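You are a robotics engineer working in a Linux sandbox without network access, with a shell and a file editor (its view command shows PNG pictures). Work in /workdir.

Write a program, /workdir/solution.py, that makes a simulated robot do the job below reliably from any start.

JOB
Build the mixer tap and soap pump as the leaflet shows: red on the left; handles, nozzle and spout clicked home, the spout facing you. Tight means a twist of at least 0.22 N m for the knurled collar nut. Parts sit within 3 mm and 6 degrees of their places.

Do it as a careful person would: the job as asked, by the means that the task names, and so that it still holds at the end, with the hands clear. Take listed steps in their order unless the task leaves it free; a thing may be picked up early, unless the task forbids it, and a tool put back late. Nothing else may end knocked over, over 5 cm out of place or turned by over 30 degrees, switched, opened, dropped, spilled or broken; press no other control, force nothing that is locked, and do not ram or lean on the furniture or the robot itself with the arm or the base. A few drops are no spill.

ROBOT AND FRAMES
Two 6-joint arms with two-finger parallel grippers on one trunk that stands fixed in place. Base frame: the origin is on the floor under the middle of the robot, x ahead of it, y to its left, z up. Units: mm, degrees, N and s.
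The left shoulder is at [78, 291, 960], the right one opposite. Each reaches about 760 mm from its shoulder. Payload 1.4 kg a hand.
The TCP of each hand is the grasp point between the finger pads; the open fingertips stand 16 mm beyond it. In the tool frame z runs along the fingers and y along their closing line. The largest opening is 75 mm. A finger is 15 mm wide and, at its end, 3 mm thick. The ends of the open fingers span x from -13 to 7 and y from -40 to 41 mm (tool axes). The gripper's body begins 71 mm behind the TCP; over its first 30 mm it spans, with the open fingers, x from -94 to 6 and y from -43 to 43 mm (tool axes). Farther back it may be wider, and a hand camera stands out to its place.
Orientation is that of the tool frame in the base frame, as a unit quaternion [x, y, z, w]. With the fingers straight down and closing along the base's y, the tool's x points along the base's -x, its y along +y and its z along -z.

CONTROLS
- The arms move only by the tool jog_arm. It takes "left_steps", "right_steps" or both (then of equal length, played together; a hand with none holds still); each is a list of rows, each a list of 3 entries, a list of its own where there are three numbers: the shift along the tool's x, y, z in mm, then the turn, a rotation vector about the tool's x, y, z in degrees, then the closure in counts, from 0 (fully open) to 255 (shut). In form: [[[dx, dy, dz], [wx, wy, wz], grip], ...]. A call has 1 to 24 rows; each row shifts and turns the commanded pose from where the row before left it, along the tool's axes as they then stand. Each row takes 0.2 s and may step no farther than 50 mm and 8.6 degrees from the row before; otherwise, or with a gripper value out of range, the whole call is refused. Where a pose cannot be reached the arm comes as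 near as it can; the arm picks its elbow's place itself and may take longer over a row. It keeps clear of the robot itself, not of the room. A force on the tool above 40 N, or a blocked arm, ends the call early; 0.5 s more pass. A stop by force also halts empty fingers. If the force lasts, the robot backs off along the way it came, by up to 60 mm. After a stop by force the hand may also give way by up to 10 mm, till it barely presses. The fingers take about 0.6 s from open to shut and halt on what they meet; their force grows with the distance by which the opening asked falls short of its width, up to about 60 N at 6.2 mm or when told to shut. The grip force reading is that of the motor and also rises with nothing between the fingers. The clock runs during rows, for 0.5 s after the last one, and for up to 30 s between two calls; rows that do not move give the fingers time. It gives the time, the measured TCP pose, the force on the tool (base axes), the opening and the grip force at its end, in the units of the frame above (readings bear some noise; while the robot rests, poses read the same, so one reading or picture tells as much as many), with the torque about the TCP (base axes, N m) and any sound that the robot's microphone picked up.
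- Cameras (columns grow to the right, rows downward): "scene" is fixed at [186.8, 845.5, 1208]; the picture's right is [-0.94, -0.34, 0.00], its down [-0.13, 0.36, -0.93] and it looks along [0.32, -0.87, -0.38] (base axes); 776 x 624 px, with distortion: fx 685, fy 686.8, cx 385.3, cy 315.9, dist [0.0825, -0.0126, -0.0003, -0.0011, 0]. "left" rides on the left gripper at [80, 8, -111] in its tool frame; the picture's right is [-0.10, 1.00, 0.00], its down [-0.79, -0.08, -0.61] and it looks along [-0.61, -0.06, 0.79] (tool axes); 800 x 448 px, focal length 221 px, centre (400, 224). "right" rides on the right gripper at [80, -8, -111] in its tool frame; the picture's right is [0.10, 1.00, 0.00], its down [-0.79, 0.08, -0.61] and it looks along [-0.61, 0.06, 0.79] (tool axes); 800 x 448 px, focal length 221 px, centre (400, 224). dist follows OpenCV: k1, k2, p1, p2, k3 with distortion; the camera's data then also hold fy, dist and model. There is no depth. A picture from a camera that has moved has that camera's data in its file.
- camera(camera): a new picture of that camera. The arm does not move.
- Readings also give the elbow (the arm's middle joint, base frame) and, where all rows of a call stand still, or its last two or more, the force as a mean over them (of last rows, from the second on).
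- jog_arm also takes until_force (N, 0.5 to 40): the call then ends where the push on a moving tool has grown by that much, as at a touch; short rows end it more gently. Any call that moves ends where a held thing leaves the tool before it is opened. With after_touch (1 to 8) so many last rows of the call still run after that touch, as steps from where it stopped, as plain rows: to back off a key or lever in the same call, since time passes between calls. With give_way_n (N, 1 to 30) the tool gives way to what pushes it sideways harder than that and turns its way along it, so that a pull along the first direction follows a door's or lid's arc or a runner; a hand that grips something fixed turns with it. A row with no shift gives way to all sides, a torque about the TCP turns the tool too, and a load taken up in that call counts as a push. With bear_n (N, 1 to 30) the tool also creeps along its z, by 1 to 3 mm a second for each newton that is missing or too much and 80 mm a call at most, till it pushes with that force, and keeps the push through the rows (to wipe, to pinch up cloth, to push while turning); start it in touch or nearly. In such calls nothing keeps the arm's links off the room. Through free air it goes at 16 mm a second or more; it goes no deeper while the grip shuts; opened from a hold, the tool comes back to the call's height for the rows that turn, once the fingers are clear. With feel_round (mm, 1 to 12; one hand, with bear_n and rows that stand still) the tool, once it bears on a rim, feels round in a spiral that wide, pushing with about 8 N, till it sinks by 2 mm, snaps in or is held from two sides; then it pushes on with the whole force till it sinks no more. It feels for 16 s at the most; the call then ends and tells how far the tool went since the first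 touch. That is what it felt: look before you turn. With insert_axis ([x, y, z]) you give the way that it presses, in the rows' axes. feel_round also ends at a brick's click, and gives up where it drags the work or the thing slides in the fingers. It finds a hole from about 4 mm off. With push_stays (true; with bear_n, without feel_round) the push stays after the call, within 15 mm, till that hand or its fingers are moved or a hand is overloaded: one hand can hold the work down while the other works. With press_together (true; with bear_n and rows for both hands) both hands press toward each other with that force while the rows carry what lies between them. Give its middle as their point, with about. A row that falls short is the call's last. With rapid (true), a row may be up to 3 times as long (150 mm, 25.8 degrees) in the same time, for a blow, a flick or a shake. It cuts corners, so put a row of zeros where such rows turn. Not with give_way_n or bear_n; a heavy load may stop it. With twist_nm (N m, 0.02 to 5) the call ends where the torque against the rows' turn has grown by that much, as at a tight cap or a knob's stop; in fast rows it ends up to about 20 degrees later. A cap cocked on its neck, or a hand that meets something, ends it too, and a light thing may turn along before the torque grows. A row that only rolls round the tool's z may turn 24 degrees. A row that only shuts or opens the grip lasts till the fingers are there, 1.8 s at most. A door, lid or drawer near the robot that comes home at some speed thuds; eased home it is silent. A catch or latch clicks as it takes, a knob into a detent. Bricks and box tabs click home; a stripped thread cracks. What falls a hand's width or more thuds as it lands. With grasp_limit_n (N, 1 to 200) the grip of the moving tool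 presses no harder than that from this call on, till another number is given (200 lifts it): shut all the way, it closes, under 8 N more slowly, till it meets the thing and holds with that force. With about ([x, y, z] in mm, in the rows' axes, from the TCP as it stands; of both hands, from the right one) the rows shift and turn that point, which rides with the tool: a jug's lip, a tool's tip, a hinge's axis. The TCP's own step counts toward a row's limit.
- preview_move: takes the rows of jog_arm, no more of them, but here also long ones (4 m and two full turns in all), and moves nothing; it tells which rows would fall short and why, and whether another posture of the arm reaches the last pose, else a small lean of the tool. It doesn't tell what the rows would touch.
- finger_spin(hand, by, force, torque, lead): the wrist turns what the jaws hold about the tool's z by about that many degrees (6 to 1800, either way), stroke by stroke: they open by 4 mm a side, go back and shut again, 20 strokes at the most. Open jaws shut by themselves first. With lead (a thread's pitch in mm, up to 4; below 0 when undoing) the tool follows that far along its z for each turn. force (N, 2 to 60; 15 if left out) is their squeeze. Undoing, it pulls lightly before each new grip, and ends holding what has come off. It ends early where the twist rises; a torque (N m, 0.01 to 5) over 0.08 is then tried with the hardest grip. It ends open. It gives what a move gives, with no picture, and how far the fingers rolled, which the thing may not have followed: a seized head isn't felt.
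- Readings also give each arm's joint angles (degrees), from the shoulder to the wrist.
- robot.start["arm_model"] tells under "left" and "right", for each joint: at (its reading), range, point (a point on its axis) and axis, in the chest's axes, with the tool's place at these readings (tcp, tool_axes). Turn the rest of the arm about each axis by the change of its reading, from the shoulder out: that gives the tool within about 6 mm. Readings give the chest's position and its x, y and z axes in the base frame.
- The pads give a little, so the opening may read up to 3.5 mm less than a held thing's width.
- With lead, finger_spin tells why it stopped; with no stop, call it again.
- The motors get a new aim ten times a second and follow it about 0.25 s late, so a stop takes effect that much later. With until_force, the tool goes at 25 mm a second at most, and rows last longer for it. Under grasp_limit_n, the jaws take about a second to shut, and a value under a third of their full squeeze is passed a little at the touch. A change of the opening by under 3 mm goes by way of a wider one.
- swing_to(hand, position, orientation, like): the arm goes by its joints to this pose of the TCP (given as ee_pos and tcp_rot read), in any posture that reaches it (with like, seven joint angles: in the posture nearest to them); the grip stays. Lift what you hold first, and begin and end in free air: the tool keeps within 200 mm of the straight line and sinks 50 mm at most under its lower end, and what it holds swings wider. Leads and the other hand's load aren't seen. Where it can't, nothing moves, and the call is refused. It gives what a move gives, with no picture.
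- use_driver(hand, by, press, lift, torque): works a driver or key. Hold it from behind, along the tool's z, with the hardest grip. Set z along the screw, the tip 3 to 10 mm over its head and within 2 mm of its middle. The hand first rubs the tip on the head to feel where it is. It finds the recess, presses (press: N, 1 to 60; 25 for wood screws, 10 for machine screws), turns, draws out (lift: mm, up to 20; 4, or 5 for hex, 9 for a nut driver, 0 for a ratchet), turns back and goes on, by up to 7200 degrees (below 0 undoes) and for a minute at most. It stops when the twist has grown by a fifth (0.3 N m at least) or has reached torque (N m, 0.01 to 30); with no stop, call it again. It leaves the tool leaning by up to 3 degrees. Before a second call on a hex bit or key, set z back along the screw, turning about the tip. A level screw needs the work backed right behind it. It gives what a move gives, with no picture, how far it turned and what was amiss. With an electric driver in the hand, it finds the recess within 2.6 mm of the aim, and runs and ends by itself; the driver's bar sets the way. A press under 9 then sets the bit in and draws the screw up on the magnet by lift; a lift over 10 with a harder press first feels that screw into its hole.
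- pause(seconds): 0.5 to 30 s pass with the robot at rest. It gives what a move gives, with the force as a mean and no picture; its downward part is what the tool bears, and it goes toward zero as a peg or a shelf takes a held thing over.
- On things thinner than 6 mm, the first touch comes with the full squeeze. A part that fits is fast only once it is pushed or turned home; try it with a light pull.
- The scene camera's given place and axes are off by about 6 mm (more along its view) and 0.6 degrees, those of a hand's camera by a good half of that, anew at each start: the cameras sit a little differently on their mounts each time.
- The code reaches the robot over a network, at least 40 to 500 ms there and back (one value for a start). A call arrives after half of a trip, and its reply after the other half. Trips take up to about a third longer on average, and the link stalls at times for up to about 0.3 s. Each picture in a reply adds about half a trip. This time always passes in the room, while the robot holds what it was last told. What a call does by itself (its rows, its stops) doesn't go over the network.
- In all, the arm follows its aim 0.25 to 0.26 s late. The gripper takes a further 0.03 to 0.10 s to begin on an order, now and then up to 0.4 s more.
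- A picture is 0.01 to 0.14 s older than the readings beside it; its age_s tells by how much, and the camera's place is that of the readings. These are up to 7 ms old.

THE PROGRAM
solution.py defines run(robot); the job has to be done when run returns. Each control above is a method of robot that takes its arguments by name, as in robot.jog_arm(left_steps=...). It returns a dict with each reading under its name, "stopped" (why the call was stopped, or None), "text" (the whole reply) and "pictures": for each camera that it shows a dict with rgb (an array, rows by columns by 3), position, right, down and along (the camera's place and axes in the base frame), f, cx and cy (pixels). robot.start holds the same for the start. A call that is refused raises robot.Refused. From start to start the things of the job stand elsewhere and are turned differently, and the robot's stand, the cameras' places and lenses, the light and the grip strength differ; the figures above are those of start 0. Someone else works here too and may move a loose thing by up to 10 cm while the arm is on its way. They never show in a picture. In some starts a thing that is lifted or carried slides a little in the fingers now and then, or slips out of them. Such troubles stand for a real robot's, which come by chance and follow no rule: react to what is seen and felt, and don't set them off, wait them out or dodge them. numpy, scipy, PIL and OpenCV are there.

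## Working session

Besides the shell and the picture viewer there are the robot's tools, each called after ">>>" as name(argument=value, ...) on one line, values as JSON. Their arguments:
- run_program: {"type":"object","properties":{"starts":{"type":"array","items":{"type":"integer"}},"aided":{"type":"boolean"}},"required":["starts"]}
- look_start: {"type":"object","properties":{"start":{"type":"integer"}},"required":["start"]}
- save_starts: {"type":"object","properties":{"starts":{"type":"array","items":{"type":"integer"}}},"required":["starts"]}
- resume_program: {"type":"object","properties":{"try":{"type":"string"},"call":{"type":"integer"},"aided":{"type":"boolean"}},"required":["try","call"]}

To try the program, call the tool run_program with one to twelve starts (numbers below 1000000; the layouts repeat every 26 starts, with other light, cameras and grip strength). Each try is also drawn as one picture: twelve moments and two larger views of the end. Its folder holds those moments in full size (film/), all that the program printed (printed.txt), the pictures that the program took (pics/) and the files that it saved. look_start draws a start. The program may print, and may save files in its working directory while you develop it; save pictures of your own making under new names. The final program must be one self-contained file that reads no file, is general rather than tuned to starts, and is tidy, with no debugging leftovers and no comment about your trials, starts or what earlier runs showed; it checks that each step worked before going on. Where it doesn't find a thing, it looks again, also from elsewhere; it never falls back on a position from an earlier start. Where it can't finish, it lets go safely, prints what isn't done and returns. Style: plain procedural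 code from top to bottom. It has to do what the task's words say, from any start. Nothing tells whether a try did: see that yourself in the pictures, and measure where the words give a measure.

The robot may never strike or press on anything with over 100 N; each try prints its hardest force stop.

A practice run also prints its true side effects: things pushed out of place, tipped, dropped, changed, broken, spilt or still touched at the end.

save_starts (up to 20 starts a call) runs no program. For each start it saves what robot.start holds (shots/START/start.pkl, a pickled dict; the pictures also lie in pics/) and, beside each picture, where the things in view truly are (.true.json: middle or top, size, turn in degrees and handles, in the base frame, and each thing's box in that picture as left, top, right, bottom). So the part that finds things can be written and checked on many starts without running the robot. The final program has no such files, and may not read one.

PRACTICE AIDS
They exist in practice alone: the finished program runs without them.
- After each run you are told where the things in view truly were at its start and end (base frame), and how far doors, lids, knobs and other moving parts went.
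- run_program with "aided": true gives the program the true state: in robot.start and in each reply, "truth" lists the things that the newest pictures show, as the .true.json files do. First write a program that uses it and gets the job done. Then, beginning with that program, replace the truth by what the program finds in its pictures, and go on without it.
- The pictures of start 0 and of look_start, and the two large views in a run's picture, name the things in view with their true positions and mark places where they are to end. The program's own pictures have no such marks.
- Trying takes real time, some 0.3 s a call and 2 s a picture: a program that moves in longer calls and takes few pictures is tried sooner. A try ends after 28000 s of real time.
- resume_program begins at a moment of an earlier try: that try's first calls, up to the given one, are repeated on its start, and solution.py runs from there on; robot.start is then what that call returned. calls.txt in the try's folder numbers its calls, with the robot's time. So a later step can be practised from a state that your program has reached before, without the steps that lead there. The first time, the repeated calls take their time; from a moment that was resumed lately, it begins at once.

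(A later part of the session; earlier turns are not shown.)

>>> run_program(starts=[71,72,73,74,75,76,77,83,86,90])

```text
start 71: the program ran to its end; ended at 3303 s after 1098 calls; force stops 0; side effects: none; picture: runs/032_start71/film.png
truly, at the start (base frame, mm): red tap cartridge middle [418.0, 237.0, 755.0], turned -65.0 degrees; valve shroud middle [497.0, 303.0, 742.0], turned -99.0 degrees; blue tap cartridge middle [328.0, 250.0, 755.0], turned -101.0 degrees; valve shroud middle [483.0, 204.0, 742.0], turned -81.0 degrees; spout bush middle [356.0, -384.0, 747.0], turned -85.0 degrees; spout trim ring middle [424.0, -423.0, 736.0], turned -61.0 degrees; soap pump flange middle [370.0, -275.0, 760.0], turned -90.0 degrees; soap pump middle [440.0, -275.0, 778.0], turned -90.0 degrees; knurled collar nut middle [423.0, 346.0, 737.0], turned -85.0 degrees; red cross handle middle [710.0, 313.0, 744.0], turned -58.0 degrees; knurled collar nut middle [389.0, 129.0, 737.0], turned -92.0 degrees; blue cross handle middle [586.0, 198.0, 744.0], turned -36.0 degrees; swivel spout middle [559.0, -313.0, 842.0], turned 50.0 degrees; soap nozzle middle [510.0, -438.0, 742.0], turned 68.0 degrees
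truly, at the end (base frame, mm): red tap cartridge middle [541.0, 90.0, 856.0], turned -75.0 degrees; valve shroud middle [541.0, 90.0, 857.0], turned -120.0 degrees; valve shroud middle [541.0, -61.0, 857.0], turned -101.0 degrees; spout bush middle [540.0, 15.0, 848.0], turned -36.0 degrees; spout trim ring middle [541.0, 15.0, 863.0], turned -6.0 degrees; soap pump flange middle [541.0, -156.0, 795.0], turned -81.0 degrees; soap pump middle [542.0, -156.0, 805.0], turned -80.0 degrees; red cross handle middle [541.0, 90.0, 885.0], turned -90.0 degrees; blue cross handle middle [541.0, -60.0, 885.0], turned -90.0 degrees; swivel spout middle [433.0, 157.0, 758.0], turned 132.0 degrees; soap nozzle middle [520.0, -156.0, 846.0], turned -90.0 degrees; concrete sample middle [380.0, -575.0, 738.0], turned -87.0 degrees; oak sample middle [490.0, -575.0, 738.0], turned -94.0 degrees; brown mailer left inner wall middle [465.0, -701.0, 731.0], turned to 0.0 degrees (shut 90.0, open 0.0)
truly, parts that move: brown mailer left inner wall turns from 90 (shut) to 0 (open) degrees: 0 at the start, 0 to 0 on the way, 0 at the end; brown mailer left outer wall turns from 90 (shut) to 0 (open) degrees: 0 at the start, 0 to 0 on the way, 0 at the end; brown mailer left lid wing turns from 90 (shut) to 0 (open) degrees: 0 at the start, 0 to 0 on the way, 0 at the end; brown mailer left back ear turns from 90 (shut) to 0 (open) degrees: 0 at the start, 0 to 0 on the way, 0 at the end
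Stopped: a spout was not found. Not done: spout

start 72: the program ran to its end; ended at 1547 s after 844 calls; force stops 0; side effects: none; picture: runs/032_start72/film.png
truly, at the start (base frame, mm): red tap cartridge middle [436.0, 185.0, 755.0], turned -89.0 degrees; valve shroud middle [410.0, 330.0, 742.0], turned -69.0 degrees; blue tap cartridge middle [329.0, 163.0, 755.0], turned -79.0 degrees; valve shroud middle [500.0, 194.0, 742.0], turned -91.0 degrees; spout bush middle [340.0, -382.0, 747.0], turned -111.0 degrees; spout trim ring middle [427.0, -388.0, 736.0], turned -104.0 degrees; soap pump flange middle [370.0, -275.0, 760.0], turned -90.0 degrees; soap pump middle [440.0, -275.0, 778.0], turned -90.0 degrees; knurled collar nut middle [524.0, 366.0, 737.0], turned -84.0 degrees; red cross handle middle [631.0, 320.0, 744.0], turned -78.0 degrees; knurled collar nut middle [417.0, 246.0, 737.0], turned -105.0 degrees; blue cross handle middle [607.0, 189.0, 744.0], turned -50.0 degrees; swivel spout middle [559.0, -313.0, 842.0], turned 50.0 degrees; soap nozzle middle [582.0, -424.0, 742.0], turned 57.0 degrees
truly, at the end (base frame, mm): valve shroud middle [541.0, 89.0, 857.0], turned -99.0 degrees; valve shroud middle [541.0, -60.0, 857.0], turned -121.0 degrees; spout trim ring middle [539.0, 15.0, 863.0], turned -62.0 degrees; soap pump flange middle [541.0, -155.0, 795.0], turned -81.0 degrees; soap pump middle [541.0, -155.0, 805.0], turned -81.0 degrees; red cross handle middle [540.0, 89.0, 885.0], turned -89.0 degrees; blue cross handle middle [541.0, -60.0, 885.0], turned -89.0 degrees; swivel spout middle [486.0, 14.0, 937.0], turned -89.0 degrees; soap nozzle middle [520.0, -154.0, 845.0], turned -91.0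 degrees; concrete sample middle [380.0, -575.0, 738.0], turned -87.0 degrees; oak sample middle [490.0, -575.0, 738.0], turned -94.0 degrees
The mixer tap and the soap pump are built.

start 73: the program ran to its end; ended at 1586 s after 826 calls; force stops 0; side effects: none; picture: runs/032_start73/film.png
truly, at the start (base frame, mm): red tap cartridge middle [346.0, 258.0, 755.0], turned -55.0 degrees; valve shroud middle [488.0, 324.0, 742.0], turned -102.0 degrees; blue tap cartridge middle [408.0, 198.0, 755.0], turned -70.0 degrees; valve shroud middle [466.0, 203.0, 742.0], turned -93.0 degrees; spout bush middle [339.0, -421.0, 747.0], turned -73.0 degrees; spout trim ring middle [412.0, -382.0, 736.0], turned -74.0 degrees; soap pump flange middle [370.0, -275.0, 760.0], turned -90.0 degrees; soap pump middle [440.0, -275.0, 778.0], turned -90.0 degrees; knurled collar nut middle [405.0, 298.0, 737.0], turned -94.0 degrees; red cross handle middle [600.0, 311.0, 744.0], turned -44.0 degrees; knurled collar nut middle [364.0, 102.0, 737.0], turned -89.0 degrees; swivel spout middle [559.0, -313.0, 842.0], turned 50.0 degrees; soap nozzle middle [611.0, -422.0, 742.0], turned 115.0 degrees
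truly, at the end (base frame, mm): valve shroud middle [541.0, 89.0, 857.0], turned -132.0 degrees; valve shroud middle [540.0, -61.0, 857.0], turned -114.0 degrees; spout trim ring middle [539.0, 15.0, 863.0], turned -33.0 degrees; soap pump flange middle [541.0, -155.0, 795.0], turned -70.0 degrees; soap pump middle [542.0, -155.0, 805.0], turned -70.0 degrees; red cross handle middle [540.0, 90.0, 885.0], turned 0.0 degrees; blue cross handle middle [540.0, -61.0, 885.0], turned 0.0 degrees; swivel spout middle [486.0, 14.0, 937.0], turned -89.0 degrees; soap nozzle middle [520.0, -155.0, 845.0], turned -91.0 degrees; concrete sample middle [380.0, -575.0, 738.0], turned -87.0 degrees; oak sample middle [490.0, -575.0, 738.0], turned -94.0 degrees
truly, parts that move: brown mailer left inner wall turns from 90 (shut) to 0 (open) degrees: 0 at the start, 0 to 0 on the way, 0 at the end
The mixer tap and the soap pump are built.

start 74: the program ran to its end; ended at 1938 s after 938 calls; force stops 0; side effects: tap handle blue on the floor; picture: runs/032_start74/film.png
truly, at the start (base frame, mm): red tap cartridge middle [360.0, 301.0, 755.0], turned -109.0 degrees; valve shroud middle [495.0, 319.0, 742.0], turned -96.0 degrees; blue tap cartridge middle [407.0, 150.0, 755.0], turned -125.0 degrees; valve shroud middle [528.0, 232.0, 742.0], turned -93.0 degrees; spout bush middle [335.0, -333.0, 747.0], turned -112.0 degrees; spout trim ring middle [429.0, -428.0, 736.0], turned -98.0 degrees; soap pump flange middle [370.0, -275.0, 760.0], turned -90.0 degrees; soap pump middle [440.0, -275.0, 778.0], turned -90.0 degrees; knurled collar nut middle [420.0, 328.0, 737.0], turned -99.0 degrees; red cross handle middle [633.0, 305.0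, 744.0], turned -38.0 degrees; knurled collar nut middle [405.0, 230.0, 737.0], turned -75.0 degrees; blue cross handle middle [623.0, 188.0, 744.0], turned -69.0 degrees; swivel spout middle [559.0, -313.0, 842.0], turned 50.0 degrees; soap nozzle middle [438.0, -363.0, 742.0], turned 100.0 degrees
truly, at the end (base frame, mm): valve shroud middle [540.0, 89.0, 857.0], turned -127.0 degrees; blue tap cartridge middle [541.0, -60.0, 856.0], turned -154.0 degrees; valve shroud middle [541.0, -61.0, 857.0], turned -122.0 degrees; spout bush middle [541.0, 15.0, 848.0], turned -81.0 degrees; spout trim ring middle [542.0, 15.0, 863.0], turned -48.0 degrees; soap pump flange middle [541.0, -155.0, 795.0], turned -80.0 degrees; soap pump middle [542.0, -154.0, 805.0], turned -80.0 degrees; red cross handle middle [540.0, 89.0, 885.0], turned 0.0 degrees; blue cross handle middle [109.0, -853.0, 14.0], turned -43.0 degrees; swivel spout middle [559.0, -313.0, 842.0], turned 50.0 degrees; soap nozzle middle [520.0, -155.0, 846.0], turned -89.0 degrees; concrete sample middle [380.0, -575.0, 738.0], turned -87.0 degrees; oak sample middle [490.0, -575.0, 738.0], turned -94.0 degrees
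Stopped: a handle was not found. Not done: blue handle, spout

start 75: the program ran to its end; ended at 1836 s after 937 calls; force stops 0; side effects: none; picture: runs/032_start75/film.png
truly, at the start (base frame, mm): red tap cartridge middle [325.0, 322.0, 755.0], turned -99.0 degrees; valve shroud middle [475.0, 313.0, 742.0], turned -98.0 degrees; blue tap cartridge middle [401.0, 266.0, 755.0], turned -112.0 degrees; valve shroud middle [458.0, 176.0, 742.0], turned -115.0 degrees; spout bush middle [445.0, -457.0, 747.0], turned -106.0 degrees; spout trim ring middle [415.0, -393.0, 736.0], turned -85.0 degrees; soap pump flange middle [370.0, -275.0, 760.0], turned -90.0 degrees; soap pump middle [440.0, -275.0, 778.0], turned -90.0 degrees; knurled collar nut middle [402.0, 348.0, 737.0], turned -99.0 degrees; red cross handle middle [645.0, 346.0, 744.0], turned -45.0 degrees; knurled collar nut middle [382.0, 86.0, 737.0], turned -64.0 degrees; blue cross handle middle [625.0, 190.0, 744.0], turned -61.0 degrees; swivel spout middle [559.0, -313.0, 842.0], turned 50.0 degrees; soap nozzle middle [607.0, -422.0, 742.0], turned 96.0 degrees
truly, at the end (base frame, mm): valve shroud middle [541.0, 90.0, 857.0], turned -118.0 degrees; valve shroud middle [540.0, -61.0, 857.0], turned -135.0 degrees; spout trim ring middle [541.0, 14.0, 863.0], turned -24.0 degrees; soap pump flange middle [541.0, -155.0, 795.0], turned -81.0 degrees; soap pump middle [542.0, -155.0, 805.0], turned -80.0 degrees; red cross handle middle [540.0, 89.0, 885.0], turned 0.0 degrees; blue cross handle middle [540.0, -61.0, 885.0], turned -180.0 degrees; swivel spout middle [486.0, 16.0, 937.0], turned -91.0 degrees; soap nozzle middle [520.0, -154.0, 846.0],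 turned -92.0 degrees; concrete sample middle [380.0, -575.0, 738.0], turned -87.0 degrees; oak sample middle [490.0, -575.0, 738.0], turned -94.0 degrees; brown mailer left inner wall middle [465.0, -701.0, 731.0], turned to 0.0 degrees (shut 90.0, open 0.0)
truly, parts that move: brown mailer left inner wall turns from 90 (shut) to 0 (open) degrees: 0 at the start, 0 to 0 on the way, 0 at the end
The mixer tap and the soap pump are built.

start 76: the program ran to its end; ended at 1599 s after 851 calls; force stops 0; side effects: none; picture: runs/032_start76/film.png
truly, at the start (base frame, mm): red tap cartridge middle [363.0, 292.0, 755.0], turned -85.0 degrees; valve shroud middle [495.0, 298.0, 742.0], turned -82.0 degrees; blue tap cartridge middle [409.0, 266.0, 755.0], turned -103.0 degrees; valve shroud middle [427.0, 171.0, 742.0], turned -94.0 degrees; spout bush middle [380.0, -399.0, 747.0], turned -81.0 degrees; spout trim ring middle [439.0, -412.0, 736.0], turned -87.0 degrees; soap pump flange middle [370.0, -275.0, 760.0], turned -90.0 degrees; soap pump middle [440.0, -275.0, 778.0], turned -90.0 degrees; knurled collar nut middle [411.0, 351.0, 737.0], turned -77.0 degrees; red cross handle middle [589.0, 310.0, 744.0], turned -34.0 degrees; knurled collar nut middle [361.0, 123.0, 737.0], turned -81.0 degrees; blue cross handle middle [598.0, 201.0, 744.0], turned -62.0 degrees; swivel spout middle [559.0, -313.0, 842.0], turned 50.0 degrees; soap nozzle middle [568.0, -431.0, 742.0], turned 84.0 degrees
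truly, at the end (base frame, mm): valve shroud middle [541.0, 89.0, 857.0], turned -111.0 degrees; valve shroud middle [541.0, -61.0, 857.0], turned -113.0 degrees; spout trim ring middle [541.0, 15.0, 863.0], turned -46.0 degrees; soap pump flange middle [541.0, -155.0, 795.0], turned -80.0 degrees; soap pump middle [541.0, -155.0, 805.0], turned -80.0 degrees; red cross handle middle [541.0, 90.0, 885.0], turned 0.0 degrees; blue cross handle middle [540.0, -61.0, 885.0], turned -89.0 degrees; swivel spout middle [486.0, 13.0, 937.0], turned -88.0 degrees; soap nozzle middle [520.0, -154.0, 845.0], turned -92.0 degrees; concrete sample middle [380.0, -575.0, 738.0], turned -87.0 degrees; oak sample middle [490.0, -575.0, 738.0], turned -94.0 degrees
The mixer tap and the soap pump are built.

start 77: the program ran to its end; ended at 1649 s after 845 calls; force stops 0; side effects: none; picture: runs/032_start77/film.png
truly, at the start (base frame, mm): red tap cartridge middle [417.0, 353.0, 755.0], turned -110.0 degrees; valve shroud middle [554.0, 349.0, 742.0], turned -122.0 degrees; blue tap cartridge middle [396.0, 188.0, 755.0], turned -57.0 degrees; valve shroud middle [470.0, 191.0, 742.0], turned -117.0 degrees; spout bush middle [351.0, -409.0, 747.0], turned -56.0 degrees; spout trim ring middle [439.0, -426.0, 736.0], turned -90.0 degrees; soap pump flange middle [370.0, -275.0, 760.0], turned -90.0 degrees; soap pump middle [440.0, -275.0, 778.0], turned -90.0 degrees; knurled collar nut middle [410.0, 276.0, 737.0], turned -74.0 degrees; red cross handle middle [652.0, 302.0, 744.0], turned -76.0 degrees; knurled collar nut middle [341.0, 131.0, 737.0], turned -101.0 degrees; blue cross handle middle [443.0, 78.0, 744.0], turned -53.0 degrees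; swivel spout middle [559.0, -313.0, 842.0], turned 50.0 degrees; soap nozzle middle [533.0, -425.0, 742.0], turned 112.0 degrees
truly, at the end (base frame, mm): valve shroud middle [540.0, 89.0, 857.0], turned -152.0 degrees; valve shroud middle [540.0, -60.0, 857.0], turned -138.0 degrees; spout trim ring middle [540.0, 14.0, 863.0], turned -42.0 degrees; soap pump flange middle [541.0, -155.0, 795.0], turned -80.0 degrees; soap pump middle [542.0, -155.0, 805.0], turned -80.0 degrees; red cross handle middle [540.0, 89.0, 885.0], turned -90.0 degrees; blue cross handle middle [541.0, -60.0, 885.0], turned -90.0 degrees; swivel spout middle [486.0, 14.0, 937.0], turned -89.0 degrees; soap nozzle middle [520.0, -154.0, 847.0], turned -92.0 degrees; concrete sample middle [380.0, -575.0, 738.0], turned -87.0 degrees; oak sample middle [490.0, -575.0, 738.0], turned -94.0 degrees
The mixer tap and the soap pump are built.

start 83: the program ran to its end; ended at 1562 s after 854 calls; force stops 0; side effects: none; picture: runs/032_start83/film.png
truly, at the start (base frame, mm): red tap cartridge middle [359.0, 297.0, 755.0], turned -107.0 degrees; valve shroud middle [562.0, 340.0, 742.0], turned -67.0 degrees; blue tap cartridge middle [406.0, 125.0, 755.0], turned -89.0 degrees; valve shroud middle [509.0, 166.0, 742.0], turned -84.0 degrees; spout bush middle [330.0, -388.0, 747.0], turned -106.0 degrees; spout trim ring middle [411.0, -406.0, 736.0], turned -103.0 degrees; soap pump flange middle [370.0, -275.0, 760.0], turned -90.0 degrees; soap pump middle [440.0, -275.0, 778.0], turned -90.0 degrees; knurled collar nut middle [423.0, 318.0, 737.0], turned -101.0 degrees; red cross handle middle [709.0, 282.0, 744.0], turned -62.0 degrees;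 knurled collar nut middle [425.0, 203.0, 737.0], turned -93.0 degrees; blue cross handle middle [639.0, 123.0, 744.0], turned -45.0 degrees; swivel spout middle [559.0, -313.0, 842.0], turned 50.0 degrees; soap nozzle middle [543.0, -416.0, 742.0], turned 83.0 degrees
truly, at the end (base frame, mm): valve shroud middle [541.0, 89.0, 857.0], turned -96.0 degrees; valve shroud middle [540.0, -60.0, 857.0], turned -35.0 degrees; spout trim ring middle [541.0, 14.0, 863.0], turned -52.0 degrees; soap pump flange middle [541.0, -155.0, 795.0], turned -81.0 degrees; soap pump middle [541.0, -155.0, 805.0], turned -80.0 degrees; red cross handle middle [540.0, 90.0, 885.0], turned -90.0 degrees; blue cross handle middle [541.0, -60.0, 885.0], turned -91.0 degrees; swivel spout middle [486.0, 15.0, 937.0], turned -90.0 degrees; soap nozzle middle [520.0, -155.0, 846.0], turned -89.0 degrees; concrete sample middle [380.0, -575.0, 738.0], turned -87.0 degrees; oak sample middle [490.0, -575.0, 738.0], turned -94.0 degrees
The mixer tap and the soap pump are built.

start 86: the program ran to its end; ended at 2047 s after 936 calls; force stops 0; side effects: none; picture: runs/032_start86/film.png
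truly, at the start (base frame, mm): red tap cartridge middle [427.0, 213.0, 755.0], turned -115.0 degrees; valve shroud middle [567.0, 222.0, 742.0], turned -127.0 degrees; blue tap cartridge middle [403.0, 168.0, 755.0], turned -93.0 degrees; valve shroud middle [486.0, 187.0, 742.0], turned -92.0 degrees; spout bush middle [332.0, -392.0, 747.0], turned -88.0 degrees; spout trim ring middle [432.0, -426.0, 736.0], turned -91.0 degrees; soap pump flange middle [370.0, -275.0, 760.0], turned -90.0 degrees; soap pump middle [440.0, -275.0, 778.0], turned -90.0 degrees; knurled collar nut middle [406.0, 298.0, 737.0], turned -92.0 degrees; knurled collar nut middle [338.0, 139.0, 737.0], turned -108.0 degrees; swivel spout middle [559.0, -313.0, 842.0], turned 50.0 degrees; soap nozzle middle [550.0, -422.0, 742.0], turned 73.0 degrees
truly, at the end (base frame, mm): valve shroud middle [540.0, 90.0, 857.0], turned -125.0 degrees; valve shroud middle [541.0, -61.0, 857.0], turned -103.0 degrees; spout trim ring middle [540.0, 15.0, 863.0], turned -42.0 degrees; soap pump flange middle [541.0, -155.0, 795.0], turned -80.0 degrees; soap pump middle [542.0, -155.0, 805.0], turned -80.0 degrees; red cross handle middle [541.0, 90.0, 885.0], turned -90.0 degrees; blue cross handle middle [541.0, -60.0, 885.0], turned -90.0 degrees; swivel spout middle [486.0, 14.0, 937.0], turned -89.0 degrees; soap nozzle middle [520.0, -154.0, 845.0], turned -91.0 degrees; concrete sample middle [380.0, -575.0, 738.0], turned -87.0 degrees; oak sample middle [490.0, -575.0, 738.0], turned -94.0 degrees
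truly, parts that move: brown mailer left inner wall turns from 90 (shut) to 0 (open) degrees: 0 at the start, 0 to 0 on the way, 0 at the end
The mixer tap and the soap pump are built.

start 90: the program ran to its end; ended at 1572 s after 809 calls; force stops 0; side effects: none; picture: runs/032_start90/film.png
truly, at the start (base frame, mm): red tap cartridge middle [372.0, 226.0, 755.0], turned -58.0 degrees; valve shroud middle [501.0, 184.0, 742.0], turned -120.0 degrees; blue tap cartridge middle [360.0, 15.0, 755.0], turned -112.0 degrees; valve shroud middle [498.0, 75.0, 742.0], turned -103.0 degrees; spout bush middle [359.0, -476.0, 747.0], turned -97.0 degrees; spout trim ring middle [422.0, -468.0, 736.0], turned -103.0 degrees; soap pump flange middle [370.0, -375.0, 760.0], turned -90.0 degrees; soap pump middle [440.0, -375.0, 778.0], turned -90.0 degrees; knurled collar nut middle [538.0, 265.0, 737.0], turned -78.0 degrees; red cross handle middle [667.0, 224.0, 744.0], turned -25.0 degrees; knurled collar nut middle [417.0, 155.0, 737.0], turned -98.0 degrees; blue cross handle middle [602.0, 108.0, 744.0], turned -58.0 degrees; swivel spout middle [559.0, -413.0, 842.0], turned 50.0 degrees; soap nozzle middle [499.0, -535.0, 742.0], turned 94.0 degrees
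truly, at the end (base frame, mm): valve shroud middle [540.0, -11.0, 857.0], turned -140.0 degrees; valve shroud middle [541.0, -161.0, 857.0], turned -93.0 degrees; spout trim ring middle [540.0, -85.0, 863.0], turned -63.0 degrees; soap pump flange middle [540.0, -256.0, 795.0], turned -60.0 degrees; soap pump middle [541.0, -256.0, 805.0], turned -69.0 degrees; red cross handle middle [540.0, -11.0, 885.0], turned 0.0 degrees; blue cross handle middle [541.0, -160.0, 885.0], turned -90.0 degrees; swivel spout middle [486.0, -86.0, 937.0], turned -89.0 degrees; soap nozzle middle [519.0, -255.0, 847.0], turned -91.0 degrees; concrete sample middle [380.0, -675.0, 738.0], turned -87.0 degrees
The mixer tap and the soap pump are built.
```

```bash
cd /workdir/dev; for s in 71 72 73 74 75 76 77 83 86 90; do echo "$s $(grep MARK /workdir/runs/032_start$s/log.txt | sed -n '1p;$p' | awk '{printf "%s cpu %s %s | ", $2,$7,$NF}') end $(stat -c %y /workdir/runs/032_start$s/log.txt | cut -c12-16) twist $(grep TWIST /workdir/runs/032_start$s/log.txt | awk '{printf "%s ",$3}') leant $(grep -c leant /workdir/runs/032_start$s/log.txt)"; grep -E "MISHAP|DRAG|RESYNC" /workdir/runs/032_start$s/log.txt | cut -c1-90 | head -9; done
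```

```text
71 bearings cpu 86 12:31 | blue_handle cpu 295 13:08 |  end 14:27 twist 0.58 0.51  leant 0
MISHAP the left arm was stopped on its way 811
MISHAP the spout sits askew in the fingers 921
MISHAP the spout was not where it had been 933
MISHAP the spout was not where it had been 968
MISHAP a spout was not found 1097
72 bearings cpu 45 12:27 | spout cpu 195 13:05 |  end 13:05 twist 0.53 0.54  leant 0
MISHAP the nut was not where it had been 322
73 bearings cpu 79 12:31 | spout cpu 215 13:05 |  end 13:05 twist 0.55 0.55  leant 0
74 bearings cpu 47 12:27 | red_handle cpu 123 12:55 |  end 13:12 twist 0.55 0.57  leant 0
MISHAP the left arm was stopped on its way 144
MISHAP the cartridge was not where it had been 153
MISHAP the right arm was stopped on its way 732
MISHAP a handle was not found 937
75 bearings cpu 69 12:30 | straighten0 cpu 259 13:09 |  end 13:09 twist 0.6 0.51  leant 0
MISHAP the right arm was stopped on its way 176
MISHAP the right arm was stopped on its way 502
MISHAP the handle slipped out of the fingers 730
76 bearings cpu 66 12:29 | spout cpu 215 13:05 |  end 13:05 twist 0.55 0.65  leant 0
77 bearings cpu 50 12:27 | straighten0 cpu 197 13:06 |  end 13:06 twist 0.53 0.62  leant 0
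MISHAP the handle was not where it had been 641
83 bearings cpu 60 12:28 | spout cpu 217 13:04 |  end 13:04 twist 0.53 0.51  leant 0
86 bearings cpu 82 12:29 | spout cpu 331 13:13 |  end 13:13 twist 0.51 0.54  leant 0
DRAG blue handle [ 87.07  46.9  -65.  ]
DRAG blue handle [ 85.46  68.89 -65.  ]
DRAG blue handle [ 91.08  70.05 -65.  ]
DRAG blue handle [ 96.59  80.37 -65.  ]
MISHAP the left arm was stopped on its way 568
90 bearings cpu 64 12:29 | spout cpu 199 13:03 |  end 13:03 twist 0.56 0.52  leant 0
```

```bash
cd /workdir/dev; awk '/^STEP spout$/{f=1} f' /workdir/runs/032_start71/log.txt | grep -vE "^   (tap|travel|berth|seat|hunch)|^LOOK" | head -32 | cut -c1-230; awk '/^STEP spout$/{f=1} f' /workdir/runs/032_start71/log.txt | grep -E "hunch" | awk '{print $2, $3,$4,$5,$6,$7,$8}' | sort | uniq -c | sort -rn | head; echo ======; awk '/^STEP blue handle$/{f=1} f' /workdir/runs/032_start74/log.txt | grep -vE "^   (tap|berth|seat|hunch)|^LOOK" | head -60 | cut -c1-210
```

```text
STEP spout
PLAN spout right True [ -27.36 -290.01  -59.01] -> [ 0.  0. 30.] hold 0 tilt 40 headings [-40, 40] lean 0
  901 l 1775.9 [-292.5  332.9  232.1] h22 t15.3 lag [-1.1  1.2  0.5] F [-0.1, -0.7, -0.8] M [0.03, -0.02, -0.01] w 0.1 37.5   
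  902 r 1778.7 [ -25.6 -293.7  171.3] h-40 t28.0 lag [ 0.7 -1.6 -1.6] F [1.3, -0.4, 0.5] M [-0.02, -0.03, 0.02] w 46.1 0.1   
  903 r 1779.8 [ -25.6 -293.8  171.2] h-40 t28.0 lag [ 0.7 -1.7 -1.5] F [0.68, 0.21, 0.28] M [0.03, -0.02, 0.01] w 46.1 0.0   
   locate spout [-0.    2.03 -3.25] 0.67
  905 r 1782.2 [ -57.9 -267.1   94.9] h-40 t38.0 lag [ 1.  -0.9 -1. ] F [1.7, 1.0, -0.4] M [-0.01, -0.01, 0.02] w 46.1 0.1   
  906 r 1784.5 [ -45.1 -278.5   73.3] h-40 t38.2 lag [ 0.8 -1.3 -0.9] F [-0.87, -0.3, 0.45] M [0.02, 0.05, 0.02] w 46.1 0.1   
   locate spout [-0.   -1.67  1.12] 0.63
  908 r 1786.9 [ -26.7 -292.1   46. ] h-40 t38.0 lag [ 0.  -1.2 -2.4] F [-0.18, -0.08, 0.44] M [-0.03, 0.01, -0.03] w 46.1 0.0   
  909 r 1790.5 [ -26.6 -291.9   44.4] h-40 t38.1 lag [ 1.2 -1.1 -1.1] F [-0.1, 0.01, 0.09] M [-0.01, 0.05, 0.01] w 17.9 5.3 {'grasp_limit_n': 7}  
  910 r 1791.7 [ -26.6 -291.7   44.3] h-40 t38.1 lag [ 1.3 -0.9 -1.2] F [-0.55, 0.15, -0.02] M [-0.03, -0.02, -0.05] w 17.8 24.7 {'grasp_limit_n': 25}  
  911 r 1792.7 [ -26.5 -291.9   44.5] h-40 t38.0 lag [ 1.  -1.  -1.2] F [-0.47, 0.22, -0.19] M [-0.01, -0.05, -0.07] w 17.3 53.0 {'grasp_limit_n': 200}  
  912 r 1796.0 [ -25.8 -291.7  104.1] h-40 t37.4 lag [ 2.1 -0.6  1. ] F [0.9, 0.2, -2.7] M [0.05, 0.04, 0.0] w 17.3 53.8 {'until_force': 22}  
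  913 r 1800.7 [-11.8  -9.2 198.1] h40 t37.8 lag [ 8.6  0.4 -3.9] F [0.1, 0.9, 5.7] M [-0.27, 0.35, -0.02] w 17.4 52.9   
   watch 0.76 [-171.46  190.17  225.45] 36
  914 l 1803.7 [-35.3 189.6 218.3] h0 t50.3 lag [-1.8  1.7 -2.3] F [1.2, -0.4, 0.6] M [-0.03, 0.02, 0.01] w 0.1 37.4   
  915 l 1804.8 [-35.3 189.6 218.1] h0 t50.2 lag [-1.7  1.7 -2.1] F [-0.21, 0.28, 0.22] M [-0.04, -0.01, 0.04] w 0.1 37.9   
  916 r 1806.8 [-12.5  -9.5 182.2] h40 t36.8 lag [13.2  0.4  0.1] F [1.19, 0.32, -0.79] M [-0.13, 0.19, -0.02] w 17.3 52.7   
   held [ 0.09  7.42  0.42  1.82  0.33 -8.23] [0.38 0.27] at [-22.9  -17.72  68.76] [7.73 6.98]
   miss [ -0.29  10.47   0.   -28.92   1.41 -10.54]
  919 r 1814.6 [-13.1 -12.5 185.7] h39 t44.3 lag [25.7  0.1 -3.2] F [-2.06, -1.83, -0.95] M [-0.25, 0.39, 0.0] w 17.3 52.6   
   held [ 0.11  8.45  0.62  0.22 -0.04 -7.45] [0.44 0.26] at [-24.71 -19.97  65.91] [9.   7.06]
   miss [  0.47  11.51  -0.   -31.76   0.81 -13.39]
MISHAP the spout sits askew in the fingers 921
  922 r 1820.5 [-12.9 -11.6 184.9] h39 t44.6 lag [25.8  0.6 -2.2] F [-1.39, -1.25, -0.24] M [-0.3, 0.28, -0.01] w 17.3 52.9   
  923 l 1823.4 [-292.3  331.4  232.2] h22 t15.1 lag [-0.8 -0.1  0.3] F [0.5, -0.9, -0.7] M [0.03, -0.01, 0.01] w 0.1 37.6   
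  924 r 1824.9 [ -4.3  -6.4 212.1] h39 t47.7 lag [12.3 -0.5 -0.3] F [-2.0, -0.5, -2.8] M [-0.1, 0.08, 0.0] w 17.3 52.7 {'until_force': 22}  
  925 r 1831.8 [-194.6   41.1   71.2] h59 t56.1 lag [-1.  -4.9  6.4] F [0.7, 0.3, -0.7] M [-0.07, 0.07, 0.03] w 17.3 53.5   
  926 r 1833.4 [-190.7   45.7   57. ] h59 t57.8 lag [-9.1 -5.6  8. ] F [-0.85, -1.42, 3.82] M [-0.21, 0.12, 0.0] w 17.3 53.0   
  927 r 1835.1 [-189.5   47.9   56.5] h59 t58.6 lag [-13.   -5.4   8.5] F [-1.39, -1.51, 5.3] M [-0.27, 0.17, -0.05] w 17.3 52.8   
  928 r 1836.1 [-189.3   48.4   57.3] h59 t58.8 lag [-12.6  -5.4   9.4] F [0.8, 1.1, 0.0] M [0.01, 0.01, -0.01] w 17.3 53.5   
      3 735 [127.02 241.05 -52.64] spout/90 0.35 spout/90
      2 858 [ 30.4 186.14 -52.64] spout/90 0.38
      1 687 [-136.3 78.56 -52.64] spout/90 0.83 spout/90
      1 444 [-162. 62.67 -52.64] spout/90 0.39 spout/90
      1 306 [-146.94 78.47 -52.64] spout/90 0.38 spout/90
      1 2248 [ 82.11 247.71 -52.64] spout/90 0.36
      1 1863 [126.71 229.71 -52.64] spout/90 0.42 spout/90
      1 1149 [-123.06 70.25 -52.64] spout/90 0.44 spout/90
======
STEP blue handle
PLAN blue handle left False [ 84.04 173.82 -65.  ] -> [-153.    0.  -65.] hold 0 tilt 30 headings [20, -60] lean 0
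   travel [-310.3  -369.91  214.49] (25, array([44., 44.]), np.float64(44.0), np.float64(214.0))
  700 r 1234.3 [-309.9 -367.3  215.9] h-23 t14.7 lag [ 0.   2.6 -1.5] F [-0.5, 0.4, -1.7] M [-0.03, 0.01, 0.0] w 0.0 42.6   
   travel [ 87.27 174.99  13.87] (10, array([20., 22.]), np.float64(20.0), np.float64(140.0))
  701 l 1236.7 [ 86.1 174.2  17.3] h20 t30.1 lag [-0.4 -0.1 -3.7] F [0.1, -0.1, 0.8] M [0.02, 0.02, -0.03] w 75.2 0.1   
  702 l 1237.7 [ 86.2 174.6  16.1] h20 t30.0 lag [-0.1  0.1 -2.5] F [-1.0, 0.23, 0.0] M [-0.01, 0.02, 0.03] w 75.2 0.1   
   locate handle [0.96 2.96 3.61] 0.43
   travel [ 80.61 174.99  14.09] (2, array([22., 27.]), np.float64(22.0), np.float64(14.0))
  704 l 1239.3 [ 80.2 174.8  14.8] h20 t29.8 lag [ 0.1 -0.  -0.8] F [3.0, 0.3, -0.4] M [-0.01, 0.01, -0.06] w 75.2 0.1   
  705 l 1241.3 [ 81.  175.6  -5.8] h21 t30.0 lag [-1.5  0.4 -1.5] F [0.09, 0.02, 0.04] M [-0.01, 0.02, 0.04] w 75.2 0.1   
   locate handle [-0.3  -0.88 -2.89] 0.41
  707 l 1243.3 [ 81.8 172.2 -36.2] h20 t30.4 lag [-2.1 -1.1 -1.4] F [-2.14, 0.64, 2.17] M [-0.11, -0.25, 0.0] w 75.1 0.1   
  708 l 1245.7 [ 79.9 173.  -38.4] h20 t29.9 lag [ 0.1  0.4 -0.2] F [-0.77, 0.31, 0.82] M [-0.02, -0.01, 0.01] w 65.4 6.7 {'grasp_limit_n': 7}  
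  709 l 1246.6 [ 79.9 172.8 -38.5] h20 t29.8 lag [ 0.2  0.2 -0.3] F [-1.36, 0.83, 0.29] M [-0.02, -0.01, 0.02] w 65.5 24.8 {'grasp_limit_n': 25}  
  710 l 1247.7 [ 80.  173.6 -38.5] h20 t29.9 lag [-0.1  0.9  0. ] F [0.86, -0.17, 0.97] M [-0.01, 0.0, -0.02] w 65.3 54.2 {'grasp_limit_n': 200}  
  711 l 1249.7 [ 78.8 174.   -4.5] h20 t29.9 lag [1.2 1.7 0.4] F [2.0, -0.7, -1.2] M [0.02, -0.01, -0.01] w 65.3 54.0 {'until_force': 22}  
   travel [-156.58    6.07  -13.21] (17, array([24., 25.]), np.float64(24.0), np.float64(16.0))
  712 l 1254.2 [-158.2    8.2  -13.7] h-60 t29.7 lag [ 2.6 -0.2 -0.8] F [-0.8, 0.3, -0.8] M [0.01, 0.02, 0.03] w 65.3 53.4   
  713 l 1256.0 [-157.8    7.1  -30.7] h-60 t29.7 lag [ 0.2 -0.4 -2.9] F [-0.01, -0.26, -0.13] M [0.0, 0.02, 0.0] w 65.3 53.6   
  714 l 1257.6 [-157.6    8.2  -36.2] h-60 t29.6 lag [ 1.8  0.3 -1.6] F [-0.32, 0.08, 0.05] M [0.03, 0.01, -0.02] w 65.3 53.3   
  715 l 1259.2 [-157.7    7.5  -39.2] h-60 t29.7 lag [ 1.1 -0.2 -1.8] F [-0.37, 0.32, -0.18] M [-0.02, 0.02, 0.01] w 65.3 53.5   
  716 l 1261.0 [-158.1    7.3  -41.3] h-60 t29.7 lag [-0.5 -0.7 -5.2] F [-3.48, 3.76, 11.62] M [0.01, 0.12, -0.04] w 65.3 53.4   
  717 l 1262.0 [-157.8    6.7  -40.5] h-60 t29.8 lag [ 0.3 -0.7 -2.1] F [-1.1, 1.3, 3.8] M [-0.01, 0.05, -0.02] w 65.3 53.7   
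  718 l 1263.4 [-156.2    5.8  -39.9] h-60 t30.2 lag [-1.4  0.1 -1.8] F [-0.32, 0.4, 1.53] M [0.01, 0.01, 0.0] w 74.8 0.1   
  719 l 1265.2 [-156.6    5.8  -12.3] h-60 t30.3 lag [-0.1 -0.2  0.3] F [0.38, -0.14, -0.93] M [-0.02, -0.02, 0.01] w 74.8 0.1   
PLAN blue handle right True [-154.59    1.33  -65.  ] -> [  0. -75.  76.] hold 0 tilt 30 headings [30, 0] lean 0
   travel [-263.7   354.13  226.77] (23, array([16., 44.]), np.float64(16.0), np.float64(227.0))
  720 l 1269.1 [-264.4  353.4  226.5] h16 t15.1 lag [ 0.9 -0.4  0.1] F [0.2, 0.0, -1.1] M [-0.02, -0.02, 0.01] w 74.8 0.0   
   travel [-117.01   23.12   13.87] (26, array([44., 20.]), np.float64(20.0), np.float64(214.0))
  721 r 1273.0 [-118.7   25.    15.9] h30 t10.0 lag [ 0.   2.5 -2.1] F [-2.2, -2.0, -0.6] M [0.03, -0.01, 0.0] w 0.0 42.6   
  722 r 1274.4 [-119.5   24.6   15. ] h30 t9.6 lag [ 1.1  2.6 -1.4] F [0.42, 0.53, -0.22] M [-0.01, -0.02, 0.01] w 75.1 0.1   
   locate handle [0.03 0.47 3.97] 0.48
   travel [-159.82    1.95   13.93] (10, array([16., 40.]), np.float64(16.0), np.float64(14.0))
  724 r 1276.9 [-161.2    3.1   12.4] h30 t29.5 lag [1.2 1.8 1. ] F [1.1, 0.5, -1.1] M [0.02, -0.02, -0.01] w 75.1 0.1   
  725 r 1278.9 [-161.2    2.8   -8. ] h30 t29.5 lag [ 0.6  1.4 -0.4] F [-0.47, -0.77, 0.42] M [0.01, 0.04, 0.02] w 75.1 0.0   
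   locate handle [-0.11  1.24 -0.56] 0.43
  727 r 1281.0 [-160.8    2.   -36.2] h30 t30.0 lag [ 1.4  2.8 -0.2] F [0.3, 0.2, 0.44] M [-0.02, 0.01, -0.02] w 75.1 0.0   
  728 r 1283.1 [-159.     2.7  -35.4] h30 t30.6 lag [-0.6  2.4  0. ] F [-0.05, 0.04, 1.8] M [-0.01, 0.02, -0.03] w 65.8 6.9 {'grasp_limit_n': 7}  
  729 r 1284.0 [-158.8    2.9  -35.3] h30 t30.3 lag [-0.8  2.5  0.2] F [-1.11, -0.83, 0.99] M [-0.01, -0.02, -0.02] w 65.2 24.9 {'grasp_limit_n': 25}  
  730 r 1285.0 [-158.9    2.9  -35.4] h30 t30.4 lag [-0.7  2.5  0.1] F [-0.58, -0.73, 2.43] M [0.02, 0.0, 0.02] w 64.9 53.6 {'grasp_limit_n': 200}  
  731 r 1287.1 [-160.8    1.8   -2.9] h30 t29.8 lag [2.5 2.7 1.3] F [0.0, -0.5, -1.0] M [0.04, 0.02, 0.01] w 64.9 52.9 {'until_force': 22}  
   travel [ -5.21 -74.99 137.  ] (12, array([35., 23.]), np.float64(23.0), np.float64(144.0))
  732 r 1290.7 [ -9.  -71.  136.2] h0 t29.8 lag [ 3.4  4.2 -1.2] F [1.3, 0.5, 0.0] M [0.0, 0.03, 0.0] w 0.0 41.3  stopped in row 12 (right hand): the held thing left the tool; the commanded pose is now the meas
MISHAP the right arm was stopped on its way 732
  733 r 1291.9 [ -9.1 -71.1 136.1] h0 t29.8 lag [ 0.1 -0.1  0. ] F [1.24, 0.65, 0.27] M [-0.06, -0.02, -0.01] w 0.0 41.7   
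  734 r 1293.3 [ -8.7 -71.3 136.9] h0 t29.8 lag [-0.6 -0.3 -0.5] F [-0.57, -0.48, -0.48] M [-0.02, -0.01, -0.02] w 14.1 0.2   
  735 r 1295.1 [ -7.7 -70.9 167.5] h0 t30.0 lag [-1.8 -0.1 -0.5] F [-1.49, -1.36, -0.52] M [-0.02, -0.02, 0.01] w 14.1 0.2   
   travel [-87.86 -89.24 148.43] (9, array([34., 44.]), np.float64(28.0), np.float64(166.0))
  736 r 1297.6 [-85.8 -91.  148.4] h26 t30.0 lag [-0.7 -2.5  0.6] F [-0.5, 1.0, 0.4] M [-0.02, 0.03, 0.01] w 14.1 0.1   
  737 r 1299.0 [-86.6 -90.8 148.4] h26 t30.1 lag [-0.3 -1.9  0.2] F [1.18, 0.49, 0.39] M [0.0, 0.02, -0.01] w 75.3 0.1   
   travel [-97.79 -30.91  97.93] (7, array([44., 44.]), np.float64(41.0), np.float64(148.0))
  739 r 1302.7 [-97.9 -32.8  98.9] h-4 t45.0 lag [-0.7 -1.9 -0.7] F [-0.6, -0.1, 0.4] M [-0.01, -0.01, 0.02] w 75.3 0.1   
  740 r 1303.7 [-97.9 -32.8  98.9] h-4 t45.0 lag [-0.7 -1.9 -0.7] F [-0.03, -0.3, 0.27] M [0.02, 0.0, 0.02] w 75.3 0.0   
   travel [-310.3  -369.91  214.49] (22, array([44., 44.]), np.float64(44.0), np.float64(214.0))
  742 r 1309.1 [-308.6 -371.2  214.9] h-23 t15.5 lag [-2.  -0.7  0.1] F [-0.1, 0.1, -1.2] M [-0.02, 0.01, -0.02] w 75.3 0.1   
   travel [-71.49 -66.17  97.26] (25, array([44., 35.]), np.float64(35.0), np.float64(227.0))
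  743 l 1312.9 [-70.6 -66.4  96.6] h-6 t45.1 lag [-0.1 -0.2  1.1] F [-0.4, 0.5, -0.3] M [-0.01, 0.0, 0.01] w 74.8 0.1   
  744 l 1313.9 [-70.6 -66.4  96.7] h-6 t45.1 lag [-0.2 -0.2  1.1] F [-0.65, 0.79, 0.03] M [0.04, 0.02, 0.03] w 74.8 0.0   
   travel [-263.7   354.13  226.77] (25, array([35., 44.]), np.float64(35.0), np.float64(227.0))
```

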